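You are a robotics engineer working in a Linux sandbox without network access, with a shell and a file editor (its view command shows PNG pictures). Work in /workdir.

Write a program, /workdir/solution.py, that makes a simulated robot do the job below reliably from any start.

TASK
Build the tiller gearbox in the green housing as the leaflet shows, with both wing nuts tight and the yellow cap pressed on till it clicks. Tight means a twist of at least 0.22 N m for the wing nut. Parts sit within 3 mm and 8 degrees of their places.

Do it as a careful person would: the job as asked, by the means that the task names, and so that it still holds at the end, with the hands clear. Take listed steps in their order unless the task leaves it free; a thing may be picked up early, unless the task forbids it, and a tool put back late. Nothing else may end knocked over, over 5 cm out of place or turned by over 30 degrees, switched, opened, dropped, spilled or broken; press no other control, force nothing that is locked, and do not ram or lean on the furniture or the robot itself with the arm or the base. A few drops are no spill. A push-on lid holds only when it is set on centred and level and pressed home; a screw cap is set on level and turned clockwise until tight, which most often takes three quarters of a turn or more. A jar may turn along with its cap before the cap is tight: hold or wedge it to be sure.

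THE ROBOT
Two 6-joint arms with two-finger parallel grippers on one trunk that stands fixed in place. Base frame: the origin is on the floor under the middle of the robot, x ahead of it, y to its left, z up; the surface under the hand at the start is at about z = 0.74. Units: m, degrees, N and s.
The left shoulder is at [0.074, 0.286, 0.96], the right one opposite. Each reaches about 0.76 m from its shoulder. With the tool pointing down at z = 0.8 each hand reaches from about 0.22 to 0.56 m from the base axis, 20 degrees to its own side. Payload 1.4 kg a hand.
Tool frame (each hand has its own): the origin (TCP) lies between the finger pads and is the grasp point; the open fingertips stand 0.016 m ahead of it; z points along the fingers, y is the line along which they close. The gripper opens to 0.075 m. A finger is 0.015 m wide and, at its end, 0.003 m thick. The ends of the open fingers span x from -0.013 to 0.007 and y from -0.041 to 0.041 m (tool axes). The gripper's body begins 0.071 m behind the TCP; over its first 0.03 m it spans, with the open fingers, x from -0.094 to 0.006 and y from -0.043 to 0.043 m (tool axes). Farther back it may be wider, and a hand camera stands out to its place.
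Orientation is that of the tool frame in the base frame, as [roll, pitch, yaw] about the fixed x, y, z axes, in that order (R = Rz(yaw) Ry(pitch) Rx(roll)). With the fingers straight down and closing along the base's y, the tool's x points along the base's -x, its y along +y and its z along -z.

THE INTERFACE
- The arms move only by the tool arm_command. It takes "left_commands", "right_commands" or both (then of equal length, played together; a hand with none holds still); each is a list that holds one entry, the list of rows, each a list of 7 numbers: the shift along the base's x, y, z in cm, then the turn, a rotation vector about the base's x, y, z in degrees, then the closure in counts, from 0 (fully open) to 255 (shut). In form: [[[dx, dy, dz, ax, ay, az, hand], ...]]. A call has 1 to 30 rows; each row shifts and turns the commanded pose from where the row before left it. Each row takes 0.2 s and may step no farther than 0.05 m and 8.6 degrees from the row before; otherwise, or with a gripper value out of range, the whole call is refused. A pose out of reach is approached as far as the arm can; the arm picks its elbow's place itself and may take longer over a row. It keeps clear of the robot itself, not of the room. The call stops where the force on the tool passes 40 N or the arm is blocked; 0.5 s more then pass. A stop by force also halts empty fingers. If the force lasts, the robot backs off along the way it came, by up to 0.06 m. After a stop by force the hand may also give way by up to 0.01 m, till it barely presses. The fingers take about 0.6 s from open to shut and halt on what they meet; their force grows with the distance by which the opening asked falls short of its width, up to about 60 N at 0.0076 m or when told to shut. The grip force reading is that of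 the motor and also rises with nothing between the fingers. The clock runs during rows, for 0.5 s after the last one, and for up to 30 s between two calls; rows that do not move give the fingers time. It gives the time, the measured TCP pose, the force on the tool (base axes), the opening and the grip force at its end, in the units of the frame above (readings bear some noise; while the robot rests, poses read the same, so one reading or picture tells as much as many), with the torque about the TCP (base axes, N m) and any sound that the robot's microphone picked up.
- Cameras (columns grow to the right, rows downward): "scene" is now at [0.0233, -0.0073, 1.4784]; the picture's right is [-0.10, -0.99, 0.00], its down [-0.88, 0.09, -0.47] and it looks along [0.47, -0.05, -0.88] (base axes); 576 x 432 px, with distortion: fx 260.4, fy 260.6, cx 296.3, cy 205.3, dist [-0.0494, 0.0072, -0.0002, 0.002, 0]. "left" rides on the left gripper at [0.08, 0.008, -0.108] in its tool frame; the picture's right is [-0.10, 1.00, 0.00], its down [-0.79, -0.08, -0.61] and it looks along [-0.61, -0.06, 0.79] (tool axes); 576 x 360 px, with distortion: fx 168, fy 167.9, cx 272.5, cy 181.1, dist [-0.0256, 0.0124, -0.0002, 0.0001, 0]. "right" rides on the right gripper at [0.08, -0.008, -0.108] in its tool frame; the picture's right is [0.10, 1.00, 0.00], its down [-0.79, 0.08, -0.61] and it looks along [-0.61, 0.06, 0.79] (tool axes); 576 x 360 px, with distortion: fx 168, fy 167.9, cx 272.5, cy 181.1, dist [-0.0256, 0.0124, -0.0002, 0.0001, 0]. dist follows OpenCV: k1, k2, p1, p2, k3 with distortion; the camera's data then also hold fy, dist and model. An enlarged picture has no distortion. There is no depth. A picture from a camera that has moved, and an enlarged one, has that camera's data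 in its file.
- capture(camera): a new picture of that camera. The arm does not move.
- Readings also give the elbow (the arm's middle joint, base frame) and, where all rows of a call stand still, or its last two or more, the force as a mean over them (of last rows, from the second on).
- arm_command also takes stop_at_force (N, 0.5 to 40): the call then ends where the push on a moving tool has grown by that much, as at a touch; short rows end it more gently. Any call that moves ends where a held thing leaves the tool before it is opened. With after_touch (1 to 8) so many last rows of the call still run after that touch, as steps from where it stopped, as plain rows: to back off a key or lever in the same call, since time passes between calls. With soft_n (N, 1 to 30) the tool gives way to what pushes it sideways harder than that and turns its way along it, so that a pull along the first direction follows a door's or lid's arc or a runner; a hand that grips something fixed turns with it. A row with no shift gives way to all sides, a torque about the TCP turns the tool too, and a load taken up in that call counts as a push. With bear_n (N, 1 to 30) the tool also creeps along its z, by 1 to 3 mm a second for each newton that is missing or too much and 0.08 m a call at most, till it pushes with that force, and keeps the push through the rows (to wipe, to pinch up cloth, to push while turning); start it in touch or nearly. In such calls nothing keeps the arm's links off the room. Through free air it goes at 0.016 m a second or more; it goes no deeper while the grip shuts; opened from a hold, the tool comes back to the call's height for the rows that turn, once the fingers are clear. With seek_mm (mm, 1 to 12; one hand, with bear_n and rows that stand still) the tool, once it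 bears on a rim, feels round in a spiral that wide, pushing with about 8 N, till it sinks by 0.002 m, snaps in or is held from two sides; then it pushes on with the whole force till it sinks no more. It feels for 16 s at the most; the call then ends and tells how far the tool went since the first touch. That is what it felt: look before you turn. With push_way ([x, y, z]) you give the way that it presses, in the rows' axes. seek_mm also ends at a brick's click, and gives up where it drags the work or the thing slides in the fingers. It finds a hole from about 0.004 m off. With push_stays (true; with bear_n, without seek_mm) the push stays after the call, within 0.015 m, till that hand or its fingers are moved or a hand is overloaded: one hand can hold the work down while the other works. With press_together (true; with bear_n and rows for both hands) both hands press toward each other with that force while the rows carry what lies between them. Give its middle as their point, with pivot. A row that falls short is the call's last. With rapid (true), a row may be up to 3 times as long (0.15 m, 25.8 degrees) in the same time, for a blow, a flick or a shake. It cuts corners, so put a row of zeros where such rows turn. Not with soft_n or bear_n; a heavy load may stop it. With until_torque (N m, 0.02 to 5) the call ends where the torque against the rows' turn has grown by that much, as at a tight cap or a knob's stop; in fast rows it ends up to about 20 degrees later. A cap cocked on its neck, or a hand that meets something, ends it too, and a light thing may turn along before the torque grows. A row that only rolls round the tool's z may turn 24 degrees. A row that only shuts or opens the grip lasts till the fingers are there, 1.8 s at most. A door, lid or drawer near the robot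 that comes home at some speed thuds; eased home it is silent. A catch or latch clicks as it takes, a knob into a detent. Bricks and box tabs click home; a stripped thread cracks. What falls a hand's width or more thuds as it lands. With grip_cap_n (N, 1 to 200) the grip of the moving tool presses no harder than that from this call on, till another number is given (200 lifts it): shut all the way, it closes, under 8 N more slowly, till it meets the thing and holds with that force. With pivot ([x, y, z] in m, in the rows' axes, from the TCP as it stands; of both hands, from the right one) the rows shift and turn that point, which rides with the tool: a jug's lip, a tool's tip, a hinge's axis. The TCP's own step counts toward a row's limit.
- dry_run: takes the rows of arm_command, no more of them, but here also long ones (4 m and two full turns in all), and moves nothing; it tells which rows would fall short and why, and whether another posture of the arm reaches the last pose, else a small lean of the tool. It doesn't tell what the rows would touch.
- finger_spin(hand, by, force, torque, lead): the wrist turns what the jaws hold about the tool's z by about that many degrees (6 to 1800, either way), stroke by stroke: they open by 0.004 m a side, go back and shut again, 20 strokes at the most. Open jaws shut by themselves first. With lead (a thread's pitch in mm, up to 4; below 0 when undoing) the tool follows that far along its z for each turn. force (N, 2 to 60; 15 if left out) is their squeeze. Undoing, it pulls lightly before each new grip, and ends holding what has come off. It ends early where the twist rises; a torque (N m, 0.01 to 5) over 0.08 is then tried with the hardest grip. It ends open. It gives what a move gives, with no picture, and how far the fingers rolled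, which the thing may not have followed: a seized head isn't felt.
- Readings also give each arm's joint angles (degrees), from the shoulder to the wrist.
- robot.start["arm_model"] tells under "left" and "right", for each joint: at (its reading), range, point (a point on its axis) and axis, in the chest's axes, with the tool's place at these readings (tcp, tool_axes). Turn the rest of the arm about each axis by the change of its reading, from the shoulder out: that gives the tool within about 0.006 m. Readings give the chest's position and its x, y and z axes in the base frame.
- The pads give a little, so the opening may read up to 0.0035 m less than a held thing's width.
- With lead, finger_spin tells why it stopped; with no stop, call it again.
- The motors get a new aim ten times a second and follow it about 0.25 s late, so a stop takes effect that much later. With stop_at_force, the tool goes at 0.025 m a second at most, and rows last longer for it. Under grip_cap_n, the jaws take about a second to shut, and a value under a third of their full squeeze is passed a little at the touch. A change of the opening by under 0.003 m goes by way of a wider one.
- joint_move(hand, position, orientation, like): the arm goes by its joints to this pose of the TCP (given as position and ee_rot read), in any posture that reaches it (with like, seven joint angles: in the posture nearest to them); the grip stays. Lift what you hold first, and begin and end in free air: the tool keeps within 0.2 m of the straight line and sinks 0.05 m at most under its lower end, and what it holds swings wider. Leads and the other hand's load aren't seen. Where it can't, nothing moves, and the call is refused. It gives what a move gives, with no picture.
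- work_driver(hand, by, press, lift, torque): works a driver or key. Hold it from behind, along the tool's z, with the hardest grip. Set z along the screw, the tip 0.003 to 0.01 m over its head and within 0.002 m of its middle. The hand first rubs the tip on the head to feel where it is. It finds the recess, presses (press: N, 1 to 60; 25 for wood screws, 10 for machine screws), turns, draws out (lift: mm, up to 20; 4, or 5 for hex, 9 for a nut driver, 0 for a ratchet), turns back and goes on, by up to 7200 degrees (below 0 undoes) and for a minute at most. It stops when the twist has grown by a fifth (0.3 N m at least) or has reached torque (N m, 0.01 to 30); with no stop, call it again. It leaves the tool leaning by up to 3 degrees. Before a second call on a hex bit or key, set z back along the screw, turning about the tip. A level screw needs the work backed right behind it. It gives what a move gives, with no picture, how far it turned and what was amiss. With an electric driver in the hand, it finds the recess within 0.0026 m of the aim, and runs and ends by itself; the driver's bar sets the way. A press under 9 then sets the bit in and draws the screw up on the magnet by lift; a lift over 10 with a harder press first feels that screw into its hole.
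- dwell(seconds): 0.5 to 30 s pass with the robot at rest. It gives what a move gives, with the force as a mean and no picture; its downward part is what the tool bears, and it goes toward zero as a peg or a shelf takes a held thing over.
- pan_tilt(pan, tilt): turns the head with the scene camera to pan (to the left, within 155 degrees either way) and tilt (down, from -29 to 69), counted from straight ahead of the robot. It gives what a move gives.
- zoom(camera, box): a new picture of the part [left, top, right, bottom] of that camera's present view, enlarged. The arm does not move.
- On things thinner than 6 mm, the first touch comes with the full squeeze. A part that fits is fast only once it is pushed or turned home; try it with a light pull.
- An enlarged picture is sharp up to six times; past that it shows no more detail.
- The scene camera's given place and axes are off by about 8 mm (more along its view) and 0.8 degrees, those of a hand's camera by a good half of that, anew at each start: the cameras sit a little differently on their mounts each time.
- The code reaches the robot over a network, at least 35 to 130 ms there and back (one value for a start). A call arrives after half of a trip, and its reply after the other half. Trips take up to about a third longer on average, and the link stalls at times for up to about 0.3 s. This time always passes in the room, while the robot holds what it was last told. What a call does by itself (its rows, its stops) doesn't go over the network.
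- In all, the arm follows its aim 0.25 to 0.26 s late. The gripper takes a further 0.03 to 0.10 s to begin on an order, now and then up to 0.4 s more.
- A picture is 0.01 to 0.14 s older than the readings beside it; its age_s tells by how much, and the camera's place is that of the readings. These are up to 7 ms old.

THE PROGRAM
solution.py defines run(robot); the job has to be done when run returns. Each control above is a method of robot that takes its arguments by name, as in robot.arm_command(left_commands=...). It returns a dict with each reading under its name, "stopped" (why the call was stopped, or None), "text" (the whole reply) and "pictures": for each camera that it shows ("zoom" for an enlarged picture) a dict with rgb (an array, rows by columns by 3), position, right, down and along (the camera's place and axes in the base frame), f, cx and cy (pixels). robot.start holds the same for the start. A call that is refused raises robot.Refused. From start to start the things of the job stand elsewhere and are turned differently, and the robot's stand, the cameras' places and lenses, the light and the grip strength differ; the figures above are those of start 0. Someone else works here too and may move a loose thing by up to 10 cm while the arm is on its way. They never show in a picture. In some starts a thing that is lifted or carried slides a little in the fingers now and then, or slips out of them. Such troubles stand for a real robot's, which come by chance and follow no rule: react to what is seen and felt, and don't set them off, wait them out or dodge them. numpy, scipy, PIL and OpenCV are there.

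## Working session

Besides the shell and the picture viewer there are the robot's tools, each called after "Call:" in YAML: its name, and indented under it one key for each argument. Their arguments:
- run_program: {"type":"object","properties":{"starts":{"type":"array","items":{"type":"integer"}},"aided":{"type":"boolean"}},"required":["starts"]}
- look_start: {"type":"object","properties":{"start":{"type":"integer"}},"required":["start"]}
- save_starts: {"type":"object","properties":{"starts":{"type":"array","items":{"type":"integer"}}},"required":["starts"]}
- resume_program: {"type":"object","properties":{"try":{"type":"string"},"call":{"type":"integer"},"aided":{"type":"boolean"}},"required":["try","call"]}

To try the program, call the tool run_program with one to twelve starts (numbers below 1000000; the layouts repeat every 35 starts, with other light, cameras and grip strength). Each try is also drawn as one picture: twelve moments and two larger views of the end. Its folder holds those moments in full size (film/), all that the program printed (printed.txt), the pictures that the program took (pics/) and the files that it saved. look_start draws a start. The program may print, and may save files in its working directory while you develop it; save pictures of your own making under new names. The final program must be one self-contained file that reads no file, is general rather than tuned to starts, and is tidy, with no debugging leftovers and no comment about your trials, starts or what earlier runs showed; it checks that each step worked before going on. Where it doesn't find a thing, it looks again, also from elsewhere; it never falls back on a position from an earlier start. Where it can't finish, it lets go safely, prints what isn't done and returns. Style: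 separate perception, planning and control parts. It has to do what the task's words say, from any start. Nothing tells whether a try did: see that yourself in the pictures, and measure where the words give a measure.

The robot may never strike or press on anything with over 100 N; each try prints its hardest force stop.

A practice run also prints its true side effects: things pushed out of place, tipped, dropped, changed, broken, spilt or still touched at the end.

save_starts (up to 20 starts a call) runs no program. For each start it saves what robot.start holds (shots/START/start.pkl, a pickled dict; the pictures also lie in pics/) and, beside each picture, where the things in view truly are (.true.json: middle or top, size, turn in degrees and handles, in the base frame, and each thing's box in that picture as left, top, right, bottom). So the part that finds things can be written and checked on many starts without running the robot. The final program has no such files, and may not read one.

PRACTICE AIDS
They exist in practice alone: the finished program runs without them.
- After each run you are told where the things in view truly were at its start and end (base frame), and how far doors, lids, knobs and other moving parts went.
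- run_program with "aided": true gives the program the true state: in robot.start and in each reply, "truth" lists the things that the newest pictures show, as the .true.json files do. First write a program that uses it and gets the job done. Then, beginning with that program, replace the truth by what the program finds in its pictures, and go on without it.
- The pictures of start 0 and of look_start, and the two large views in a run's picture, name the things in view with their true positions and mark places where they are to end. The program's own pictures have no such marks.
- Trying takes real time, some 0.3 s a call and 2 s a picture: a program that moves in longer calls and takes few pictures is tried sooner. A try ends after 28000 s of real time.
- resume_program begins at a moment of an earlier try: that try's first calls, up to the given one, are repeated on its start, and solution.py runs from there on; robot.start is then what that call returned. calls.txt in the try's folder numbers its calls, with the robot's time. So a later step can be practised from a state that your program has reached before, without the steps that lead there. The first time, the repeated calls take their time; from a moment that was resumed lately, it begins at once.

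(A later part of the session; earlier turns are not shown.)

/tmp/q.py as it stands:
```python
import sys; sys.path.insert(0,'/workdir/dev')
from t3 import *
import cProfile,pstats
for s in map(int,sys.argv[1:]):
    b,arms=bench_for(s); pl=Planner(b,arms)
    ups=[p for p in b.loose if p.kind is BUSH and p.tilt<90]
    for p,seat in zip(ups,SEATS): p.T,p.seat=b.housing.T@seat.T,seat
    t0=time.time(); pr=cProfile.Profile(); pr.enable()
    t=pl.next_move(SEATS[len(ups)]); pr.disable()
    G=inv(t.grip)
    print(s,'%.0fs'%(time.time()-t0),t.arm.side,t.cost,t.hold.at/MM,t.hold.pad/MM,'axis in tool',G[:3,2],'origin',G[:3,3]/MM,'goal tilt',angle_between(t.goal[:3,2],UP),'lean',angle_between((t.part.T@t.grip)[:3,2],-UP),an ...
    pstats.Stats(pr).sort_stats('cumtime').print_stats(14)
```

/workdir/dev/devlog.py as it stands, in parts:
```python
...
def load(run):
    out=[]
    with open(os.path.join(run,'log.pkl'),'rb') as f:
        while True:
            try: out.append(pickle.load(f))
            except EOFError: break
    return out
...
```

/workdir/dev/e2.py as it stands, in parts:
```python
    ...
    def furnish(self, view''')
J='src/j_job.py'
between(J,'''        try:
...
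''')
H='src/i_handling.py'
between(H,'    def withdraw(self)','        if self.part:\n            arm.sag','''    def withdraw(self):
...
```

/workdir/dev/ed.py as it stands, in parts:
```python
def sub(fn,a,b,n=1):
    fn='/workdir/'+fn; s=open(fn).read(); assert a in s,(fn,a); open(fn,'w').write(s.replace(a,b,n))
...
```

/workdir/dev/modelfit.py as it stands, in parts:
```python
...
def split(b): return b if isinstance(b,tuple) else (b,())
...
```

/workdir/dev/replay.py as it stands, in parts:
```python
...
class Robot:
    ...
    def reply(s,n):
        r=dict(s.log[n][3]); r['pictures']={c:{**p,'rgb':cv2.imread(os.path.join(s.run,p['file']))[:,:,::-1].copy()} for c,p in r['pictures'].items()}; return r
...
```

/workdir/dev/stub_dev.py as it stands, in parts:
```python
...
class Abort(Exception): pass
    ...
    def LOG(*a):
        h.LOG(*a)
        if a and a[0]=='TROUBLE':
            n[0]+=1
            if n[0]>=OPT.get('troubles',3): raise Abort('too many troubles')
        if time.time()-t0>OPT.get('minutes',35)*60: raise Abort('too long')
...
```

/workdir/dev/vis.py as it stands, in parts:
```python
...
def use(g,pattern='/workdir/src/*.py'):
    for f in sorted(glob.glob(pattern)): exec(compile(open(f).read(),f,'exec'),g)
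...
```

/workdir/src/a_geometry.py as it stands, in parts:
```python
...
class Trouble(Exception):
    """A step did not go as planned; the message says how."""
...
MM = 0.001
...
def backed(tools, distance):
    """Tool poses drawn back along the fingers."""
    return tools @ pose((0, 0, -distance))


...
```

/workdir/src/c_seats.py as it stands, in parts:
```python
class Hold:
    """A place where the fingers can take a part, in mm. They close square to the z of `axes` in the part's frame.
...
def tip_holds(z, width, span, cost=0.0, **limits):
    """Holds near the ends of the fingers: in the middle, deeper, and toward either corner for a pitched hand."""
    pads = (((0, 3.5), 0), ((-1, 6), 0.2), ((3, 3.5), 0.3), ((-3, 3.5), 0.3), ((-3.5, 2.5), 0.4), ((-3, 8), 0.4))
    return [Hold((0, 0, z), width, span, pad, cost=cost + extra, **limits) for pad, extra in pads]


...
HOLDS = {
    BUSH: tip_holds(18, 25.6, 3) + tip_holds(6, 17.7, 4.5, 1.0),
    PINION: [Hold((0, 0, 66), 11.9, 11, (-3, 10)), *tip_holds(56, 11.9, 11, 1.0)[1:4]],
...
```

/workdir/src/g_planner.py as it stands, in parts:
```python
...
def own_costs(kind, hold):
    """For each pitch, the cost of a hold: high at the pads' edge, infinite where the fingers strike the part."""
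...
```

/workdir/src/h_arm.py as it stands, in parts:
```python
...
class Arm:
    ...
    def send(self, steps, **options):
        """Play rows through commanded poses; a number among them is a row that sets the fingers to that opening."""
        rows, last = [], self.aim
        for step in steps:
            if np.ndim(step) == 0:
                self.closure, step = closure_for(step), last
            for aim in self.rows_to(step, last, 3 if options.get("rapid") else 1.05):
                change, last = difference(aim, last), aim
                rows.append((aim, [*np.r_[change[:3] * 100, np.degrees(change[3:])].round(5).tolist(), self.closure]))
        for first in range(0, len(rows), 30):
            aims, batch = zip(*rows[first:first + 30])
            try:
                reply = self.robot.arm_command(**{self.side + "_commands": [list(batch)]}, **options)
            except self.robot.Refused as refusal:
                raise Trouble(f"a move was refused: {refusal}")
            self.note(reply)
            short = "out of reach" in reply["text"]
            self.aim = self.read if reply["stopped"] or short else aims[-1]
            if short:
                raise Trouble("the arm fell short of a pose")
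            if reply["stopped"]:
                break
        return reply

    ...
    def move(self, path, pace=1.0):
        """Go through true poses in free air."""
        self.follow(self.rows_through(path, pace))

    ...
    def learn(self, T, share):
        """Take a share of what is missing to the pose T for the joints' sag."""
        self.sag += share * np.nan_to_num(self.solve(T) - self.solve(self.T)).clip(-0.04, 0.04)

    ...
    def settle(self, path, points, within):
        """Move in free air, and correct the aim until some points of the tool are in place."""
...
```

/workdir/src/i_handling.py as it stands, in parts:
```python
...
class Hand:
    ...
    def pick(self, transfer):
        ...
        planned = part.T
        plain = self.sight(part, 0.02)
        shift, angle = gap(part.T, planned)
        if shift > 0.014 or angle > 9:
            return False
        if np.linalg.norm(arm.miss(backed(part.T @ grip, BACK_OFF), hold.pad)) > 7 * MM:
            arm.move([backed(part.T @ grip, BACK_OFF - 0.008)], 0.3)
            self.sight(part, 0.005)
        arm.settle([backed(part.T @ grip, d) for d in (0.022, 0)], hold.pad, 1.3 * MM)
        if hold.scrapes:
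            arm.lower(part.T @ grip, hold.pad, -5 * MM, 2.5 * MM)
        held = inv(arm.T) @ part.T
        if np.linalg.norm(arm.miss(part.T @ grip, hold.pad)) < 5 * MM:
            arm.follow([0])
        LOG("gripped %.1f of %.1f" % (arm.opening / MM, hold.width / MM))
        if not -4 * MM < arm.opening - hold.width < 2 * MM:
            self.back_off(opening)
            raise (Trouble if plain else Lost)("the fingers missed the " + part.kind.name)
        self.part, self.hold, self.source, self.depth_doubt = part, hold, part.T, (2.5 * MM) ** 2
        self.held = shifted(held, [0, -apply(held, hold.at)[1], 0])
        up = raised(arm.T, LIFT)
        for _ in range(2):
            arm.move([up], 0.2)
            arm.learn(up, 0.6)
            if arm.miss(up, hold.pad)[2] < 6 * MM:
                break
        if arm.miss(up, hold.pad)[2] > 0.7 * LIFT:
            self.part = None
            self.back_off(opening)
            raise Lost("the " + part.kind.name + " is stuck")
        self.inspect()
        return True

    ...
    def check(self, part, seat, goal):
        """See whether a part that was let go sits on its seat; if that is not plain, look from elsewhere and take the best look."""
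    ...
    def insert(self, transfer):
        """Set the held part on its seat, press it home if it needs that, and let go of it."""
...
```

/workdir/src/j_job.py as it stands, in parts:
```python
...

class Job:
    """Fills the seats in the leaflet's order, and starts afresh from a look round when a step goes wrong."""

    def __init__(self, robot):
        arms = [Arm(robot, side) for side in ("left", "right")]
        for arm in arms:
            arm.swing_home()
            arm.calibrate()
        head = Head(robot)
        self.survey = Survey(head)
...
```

```bash
cd /workdir && sed -n 1,75p src/e_scene.py; sed -n 125,141p src/a_geometry.py; grep -n "def distance" -A22 src/b_solids.py; ps aux --sort=-%cpu | head -5
```

```text
# ======================================================================================
# Perception: what lies where
# ======================================================================================

class Thing:
    """Something on the bench. Parts have a kind, and the eye from which they were found; `seat` is set once they are built in."""

    def __init__(self, shape, T, kind=None, score=1.0, eye=None):
        self.shape, self.T, self.kind, self.score, self.eye = shape, T, kind, score, eye
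        self.seat = None

    @property
    def middle(self):
        return apply(self.T, self.shape.middle)

    @property
    def tilt(self):
        return angle_between(self.T[:3, 2], UP)

    @property
    def weight(self):
        """How much of a picture a part explains."""
        return (self.score / self.kind.sure - 0.6) * np.sqrt(self.shape.reach)

    def overlaps(self, other):
        near = self.kind is not GASKET and np.linalg.norm(other.middle - self.middle) < 0.009
        return near or clearance(apply(other.T, other.kind.skin), [self], floor=0) < -2.5 * MM

    def box(self, margin=0.0):
        """The lowest and the highest corner of an upright box round the thing."""
        half = np.abs(self.T[:3, :3]) @ np.r_[self.shape.extent, (self.shape.top - self.shape.bottom) / 2] + margin
        return self.middle - half, self.middle + half


def clearance(points, things, room=0.0, enough=0.012, floor=TABLE_Z):
    """How far each set of points stays from the table and from things, less the room each point needs."""
    least, reach = np.minimum(points[..., 2] - floor - room, enough), enough + np.max(room)
    x, y, z = flat = np.ascontiguousarray(np.moveaxis(points, -1, 0))
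    span = flat.reshape(3, -1).min(1, initial=9), flat.reshape(3, -1).max(1, initial=-9)
    for thing in things:
        low, high = thing.box(reach)
        if (low < span[1]).all() and (high > span[0]).all():
            near = np.nonzero((z < high[2]) & (x > low[0]) & (x < high[0]) & (y > low[1]) & (y < high[1]))
            distance = thing.shape.distance(apply(inv(thing.T), points[near]), reach)
            least[near] = np.minimum(least[near], distance - np.broadcast_to(room, least.shape)[near])
    return least.min(-1)


def seeds(view, things):
    """Pixels at which something shows that is none of the known things, each with its strength."""
    scale = view.scale_at(view.on_level(view.size / 2, TABLE_Z)) * MM
    small = view.reduced(round(scale / 1.6, 1))
    scale *= small.f / view.f
    free = np.ones(small.rgb.shape[:2], np.uint8)
    for thing in things:
        for u, v in small.edges_of(thing.shape, thing.T, thing.T)[1]:
            cv2.circle(free, (round(u), round(v)), round(2.5 * scale), 0, -1)
        for s in thing.shape.solids:
            if not s.half.any() or thing.shape in (COVER.shape, LEAFLET):
                rims = np.vstack([s.rim(s.r + 2 * MM, z, 5 * MM)[0] for z in (s.z0, s.z1)])
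                cv2.fillConvexPoly(free, cv2.convexHull(small.project(apply(thing.T, rims)).astype(np.int32)), 0)
    for shape, T in view.blockers:
        if isinstance(shape, Gripper):
            for points in shape.corners:
                cv2.fillConvexPoly(free, cv2.convexHull(small.project(apply(T, points)).astype(np.int32)), 0)
    free = cv2.erode(free, np.ones((3, 3)))
    xx, xy, yy = (cv2.GaussianBlur((a * b).sum(2) * free, (0, 0), 4 * scale)
                  for a, b in ((small.gx, small.gx), (small.gx, small.gy), (small.gy, small.gy)))
    corner = np.sqrt(np.maximum(xx + yy - np.hypot(xx - yy, 2 * xy), 0) / 2)
    peaks = np.argwhere((corner == ndimage.maximum_filter(corner, round(22 * scale))) & (corner > 3.3))
    return [(corner[v, u], (np.array([u, v]) + 0.5) * view.f / small.f - 0.5) for v, u in peaks]


def backed(tools, distance):
    """Tool poses drawn back along the fingers."""
    return tools @ pose((0, 0, -distance))


def raised(poses, height):
    return pose(UP * height) @ poses


def spread(poses, points):
    """The same points at each of several poses."""
    return points @ np.swapaxes(poses[..., :3, :3], -1, -2) + poses[..., None, :3, 3]


def tool_rotation(yaw, pitch=0.0, side=0.0):
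    """Fingers down with the camera behind the heading yaw; pitch swings the fingertips away from the camera."""
    return turn(UP, yaw) @ turn([0, 1, 0], -pitch) @ turn([1, 0, 0], side) @ np.diag([-1.0, 1.0, -1.0])
23:    def distance(self, points):
24-        """Distance of points from the solid; not above zero inside."""
25-        radial = self.radial(points[..., :2])
26-        across = np.maximum(radial - self.r, self.bore - radial) if self.bore else radial - self.r
27-        along = np.maximum(points[..., 2] - self.z1, self.z0 - points[..., 2])
28-        return np.where((across > 0) & (along > 0), np.hypot(across, along), np.maximum(across, along))
29-
30-    def hides(self, points, eye, skin=0.15 * MM):
31-        """Whether the solid lies between the eye and each point."""
32-        ray = eye - points
33-        rise = np.where(np.abs(ray[:, 2]) < 1e-9, 1e-9, ray[:, 2])
34-        a, b = (self.z0 + skin - points[:, 2]) / rise, (self.z1 - skin - points[:, 2]) / rise
35-        first, last = np.maximum(np.minimum(a, b), 0), np.minimum(np.maximum(a, b), 1)
36-        flat = ray[:, :2]
37-        nearest = ((self.at - points[:, :2]) * flat).sum(1) / np.maximum((flat * flat).sum(1), 1e-12)
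38-        steps = np.linspace(0, 1, 8 if self.half.any() else 2)
39-        t = np.c_[first[:, None] + (last - first)[:, None] * steps, np.clip(nearest, first, last)]
40-        radial = self.radial(points[:, None, :2] + t[..., None] * flat[:, None])
41-        through = radial.min(1) < self.r - skin
42-        if self.bore:
43-            through &= radial.max(1) > self.bore + skin
44-        return (first < last) & through
45-
--
126:    def distance(self, points, enough=1.0):
127-        """Distance of points from the shape, up to `enough`."""
128-        least, (x, y, z) = np.full(points.shape[:-1], enough), np.ascontiguousarray(np.moveaxis(points, -1, 0))
129-        for s in self.solids:
130-            (x0, y0), (x1, y1) = s.at - s.half - s.r - enough, s.at + s.half + s.r + enough
131-            near = (z < s.z1 + enough) & (z > s.z0 - enough) & (x > x0) & (x < x1) & (y > y0) & (y < y1)
132-            least[near] = np.minimum(least[near], s.distance(points[near]))
133-        return least
134-
135-    def hides(self, points, eye, skin=0.15 * MM):
136-        hidden = np.zeros(len(points), bool)
137-        if len(points):
138-            middle = points.mean(0)
139-            spread, sight = np.linalg.norm(points - middle, axis=1).max(), eye - middle
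140-            offsets = self.balls[:, :3] - middle
141-            aside = np.linalg.norm(offsets - np.clip(offsets @ sight / (sight @ sight), 0, 1)[:, None] * sight, axis=1)
142-            for k in np.flatnonzero(aside < spread + self.balls[:, 3]):
143-                hidden[~hidden] = self.solids[k].hides(points[~hidden], eye, skin)
144-        return hidden
145-
146-    def edges(self, eye):
147-        """Points and tangents of the edges seen from an eye, all in the shape's own frame."""
148-        facing = (np.einsum("nij,nj->ni", self.faces, eye - self.points) > 0).sum(1)
USER       PID %CPU %MEM    VSZ   RSS TTY      STAT START   TIME COMMAND
root         1  0.3  0.3  69324 14668 ?        S<Ll Dec21   3:12 /process_api --firecracker-init --addr 0.0.0.0:2024 --max-ws-buffer-size 32768 --block-local-connections --log-vsock-port 5002 --control-vsock-port 5001 --listen-vsock-port 2024 --tcp-readiness-only --auth-required
root        41  0.0  0.0      0     0 ?        SN   Dec21   0:13 [khugepaged]
```

```bash
cd /workdir && cat dev/build.py dev/ed.py; grep -n "class Trouble" -B2 -A10 src/a_geometry.py; head -30 src/a_geometry.py; grep -n "\.force\|\.torque" src/*.py | grep -v "LOG("
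```

```text
"""Build the self-contained solution from src: build.py [OUT]"""
import sys,re,ast; sys.path.insert(0,'/workdir/dev')
import vis
lines=[l for l in vis.source().splitlines(True) if 'LOG(' not in l]
text=''.join(lines)
text=re.sub(r'except Trouble as trouble:\n(\s+)if not tries_left',r'except Trouble:\n\1if not tries_left',text)
ast.parse(text); assert 'LOG' not in text
open(sys.argv[1] if len(sys.argv)>1 else '/workdir/solution.py','w').write(text); print(len(lines),'lines')
def sub(fn,a,b,n=1):
    fn='/workdir/'+fn; s=open(fn).read(); assert a in s,(fn,a); open(fn,'w').write(s.replace(a,b,n))
def between(fn,a,b,new):
    """replace from the start of a up to (not including) b; b=None: to the end"""
    fn='/workdir/'+fn; s=open(fn).read(); i=s.index(a); j=len(s) if b is None else s.index(b,i+1); open(fn,'w').write(s[:i]+new+s[j:])
14-
15-
16:class Trouble(Exception):
17-    """A step did not go as planned; the message says how."""
18-
19-
20-class Lost(Trouble):
21-    """A part is not where it was thought to be."""
22-
23-
24-# ======================================================================================
25-# Geometry
26-# ======================================================================================
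"""Assemble the tiller gearbox with a two-armed robot.

The program has five parts: geometry, the shapes of the things, perception, planning and control.
Lengths are in metres and poses are 4 x 4 matrices, unless a name says otherwise.
"""
import functools
import itertools

import cv2
import numpy as np
from scipy import ndimage
from scipy.spatial import ConvexHull
from scipy.spatial.transform import Rotation


class Trouble(Exception):
    """A step did not go as planned; the message says how."""


class Lost(Trouble):
    """A part is not where it was thought to be."""


# ======================================================================================
# Geometry
# ======================================================================================

MM = 0.001
TABLE_Z = 0.74
UP = np.array([0.0, 0.0, 1.0])
src/h_arm.py:73:        self.force = np.array(reply[self.side + "_ft_force"])
src/h_arm.py:74:        self.torque = np.array(reply[self.side + "_ft_torque"])
```

```bash
cd /workdir && cat > /tmp/q2.py <<'E'
import sys; sys.path.insert(0,'dev')
import vis; vis.use(globals())
np.set_printoptions(precision=1,suppress=True,linewidth=220)
sel=[i for i,p in enumerate(PITCHES) if abs(p)>=110]
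print('   ',PITCHES[sel])
for z,pad in ((6,(3,6.5)),(5.5,(2.5,6)),(5.5,(3,6.5)),(6,(-3,7)),(5.5,(-3,7)),(5.5,(-3,6)),(6,(0,3.5))):
    h=Hold((0,0,z),17.7,4.2,pad,cost=1.0)
    print((h.at/MM)[2],pad,h.cost); print('   ',own_costs(BUSH,h)[sel])
E
python3 /tmp/q2.py
```

```text
    [-180. -175. -170. -165. -160. -155. -150. -145. -140. -135. -130. -125. -120. -115. -110.  110.  115.  120.  125.  130.  135.  140.  145.  150.  155.  160.  165.  170.  175.]
6.0 (3, 6.5) 1.0
    [3.8 2.9 2.1 1.6 inf inf inf inf 1.  1.  1.  1.  1.  1.  1.  inf inf inf inf inf inf inf inf inf inf inf inf inf 3.2]
5.5 (2.5, 6) 1.0
    [2.6 1.9 1.4 1.1 1.  1.  1.  1.  1.  1.  1.  1.  1.  1.  1.  inf inf inf inf inf inf inf inf inf inf inf 1.9 2.1 2.3]
5.5 (3, 6.5) 1.0
    [3.8 2.9 2.1 1.6 1.2 1.  1.  1.  1.  1.  1.  1.  1.  1.  1.  inf inf inf inf inf inf inf inf inf inf inf inf 3.1 3.2]
6.0 (-3, 7) 1.0
    [ 1. inf inf inf inf inf inf inf inf inf inf inf inf inf inf inf inf inf  1.  1.  1.  1.  1.  1.  1.  1.  1.  1.  1.]
5.5 (-3, 7) 1.0
    [ 1.  1. inf inf inf inf inf inf inf inf inf inf inf inf inf inf inf inf  1.  1.  1.  1.  1.  1.  1.  1.  1.  1.  1.]
5.5 (-3, 6) 1.0
    [ 1.  1.  1. inf inf inf inf inf inf inf inf inf inf inf inf inf inf  1.  1.  1.  1.  1.  1.  1.  1.  1.  1.  1.  1.]
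6.0 (0, 3.5) 1.0
    [1.  1.  1.  1.  1.  1.  1.  1.  1.  1.  1.  inf inf inf inf inf inf inf 2.  1.8 1.7 1.4 1.3 1.1 1.  1.  1.  1.  1. ]
```

```bash
cd /workdir && cp -r src keep/src_043 && cat > /tmp/e.py <<'E'
import sys; sys.path.insert(0,'/workdir/dev')
from ed import *
sub('src/c_seats.py',"BUSH: tip_holds(18, 25.6, 3) + tip_holds(6, 17.7, 4.5, 1.0),",
 "BUSH: tip_holds(18, 25.6, 3) + [Hold((0, 0, 5), 17.7, 3.8, pad, cost=1.0) for pad in ((2.5, 6), (-3, 7))],")
sub('src/a_geometry.py','''    """A part is not where it was thought to be."""
''','''    """A part is not where it was thought to be."""


class Short(Trouble):
    """The arm has stopped short of a pose, as it does close to the robot's own body."""
''')
sub('src/a_geometry.py','import functools\n','import contextlib\nimport functools\n')
sub('src/h_arm.py','raise Trouble("the arm fell short of a pose")','raise Short("the arm fell short of a pose")')
sub('src/i_handling.py','''        arm.settle([backed(part.T @ grip, d) for d in (0.022, 0)], hold.pad, 1.3 * MM)
''','''        with contextlib.suppress(Short):
            arm.settle([backed(part.T @ grip, d) for d in (0.022, 0)], hold.pad, 1.3 * MM)
''')
sub('src/i_handling.py','''            arm.move([up], 0.2)
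            arm.learn(up, 0.6)
''','''            with contextlib.suppress(Short):
                arm.move([up], 0.2)
                arm.learn(up, 0.6)
''')
sub('src/h_arm.py','''        self.force = np.array(reply[self.side + "_ft_force"])
        self.torque = np.array(reply[self.side + "_ft_torque"])
''','''        self.force, self.torque = np.array(reply[self.side + "_ft_force"]), np.array(reply[self.side + "_ft_torque"])  # LOG(
''')
E
python3 /tmp/e.py && sed -i 's/pstats.Stats.*//; s/pr=cProfile.Profile(); pr.enable()/pass/; s/; pr.disable()//' /tmp/q.py && (python3 /tmp/q.py 2 17 > /tmp/o1.txt 2>&1 & python3 /tmp/q.py 5 18 > /tmp/o2.txt 2>&1; wait; cat /tmp/o1.txt /tmp/o2.txt)
```

```text
2 222s left 12.774840889072756 [0. 0. 5.] [ 2.5  0.  10. ] axis in tool [0.707 0.    0.707] origin [-1.036  0.     6.464] goal tilt 100.0 lean 45.0 34.999999999999986
17 160s right 13.796046396307586 [0. 0. 5.] [-3.  0.  9.] axis in tool [-0.574  0.     0.819] origin [-0.132 -0.     4.904] goal tilt 100.0 lean 34.99999999999998 45.000000000000014
5 187s left 13.465241920999851 [0. 0. 5.] [ 2.5  0.  10. ] axis in tool [0.707 0.    0.707] origin [-1.036  0.     6.464] goal tilt 100.0 lean 45.0 35.0
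18 161s right 13.384834925217078 [0. 0. 5.] [ 2.5  0.  10. ] axis in tool [0.707 0.    0.707] origin [-1.036  0.     6.464] goal tilt 100.0 lean 45.00000000000001 34.999999999999986
```

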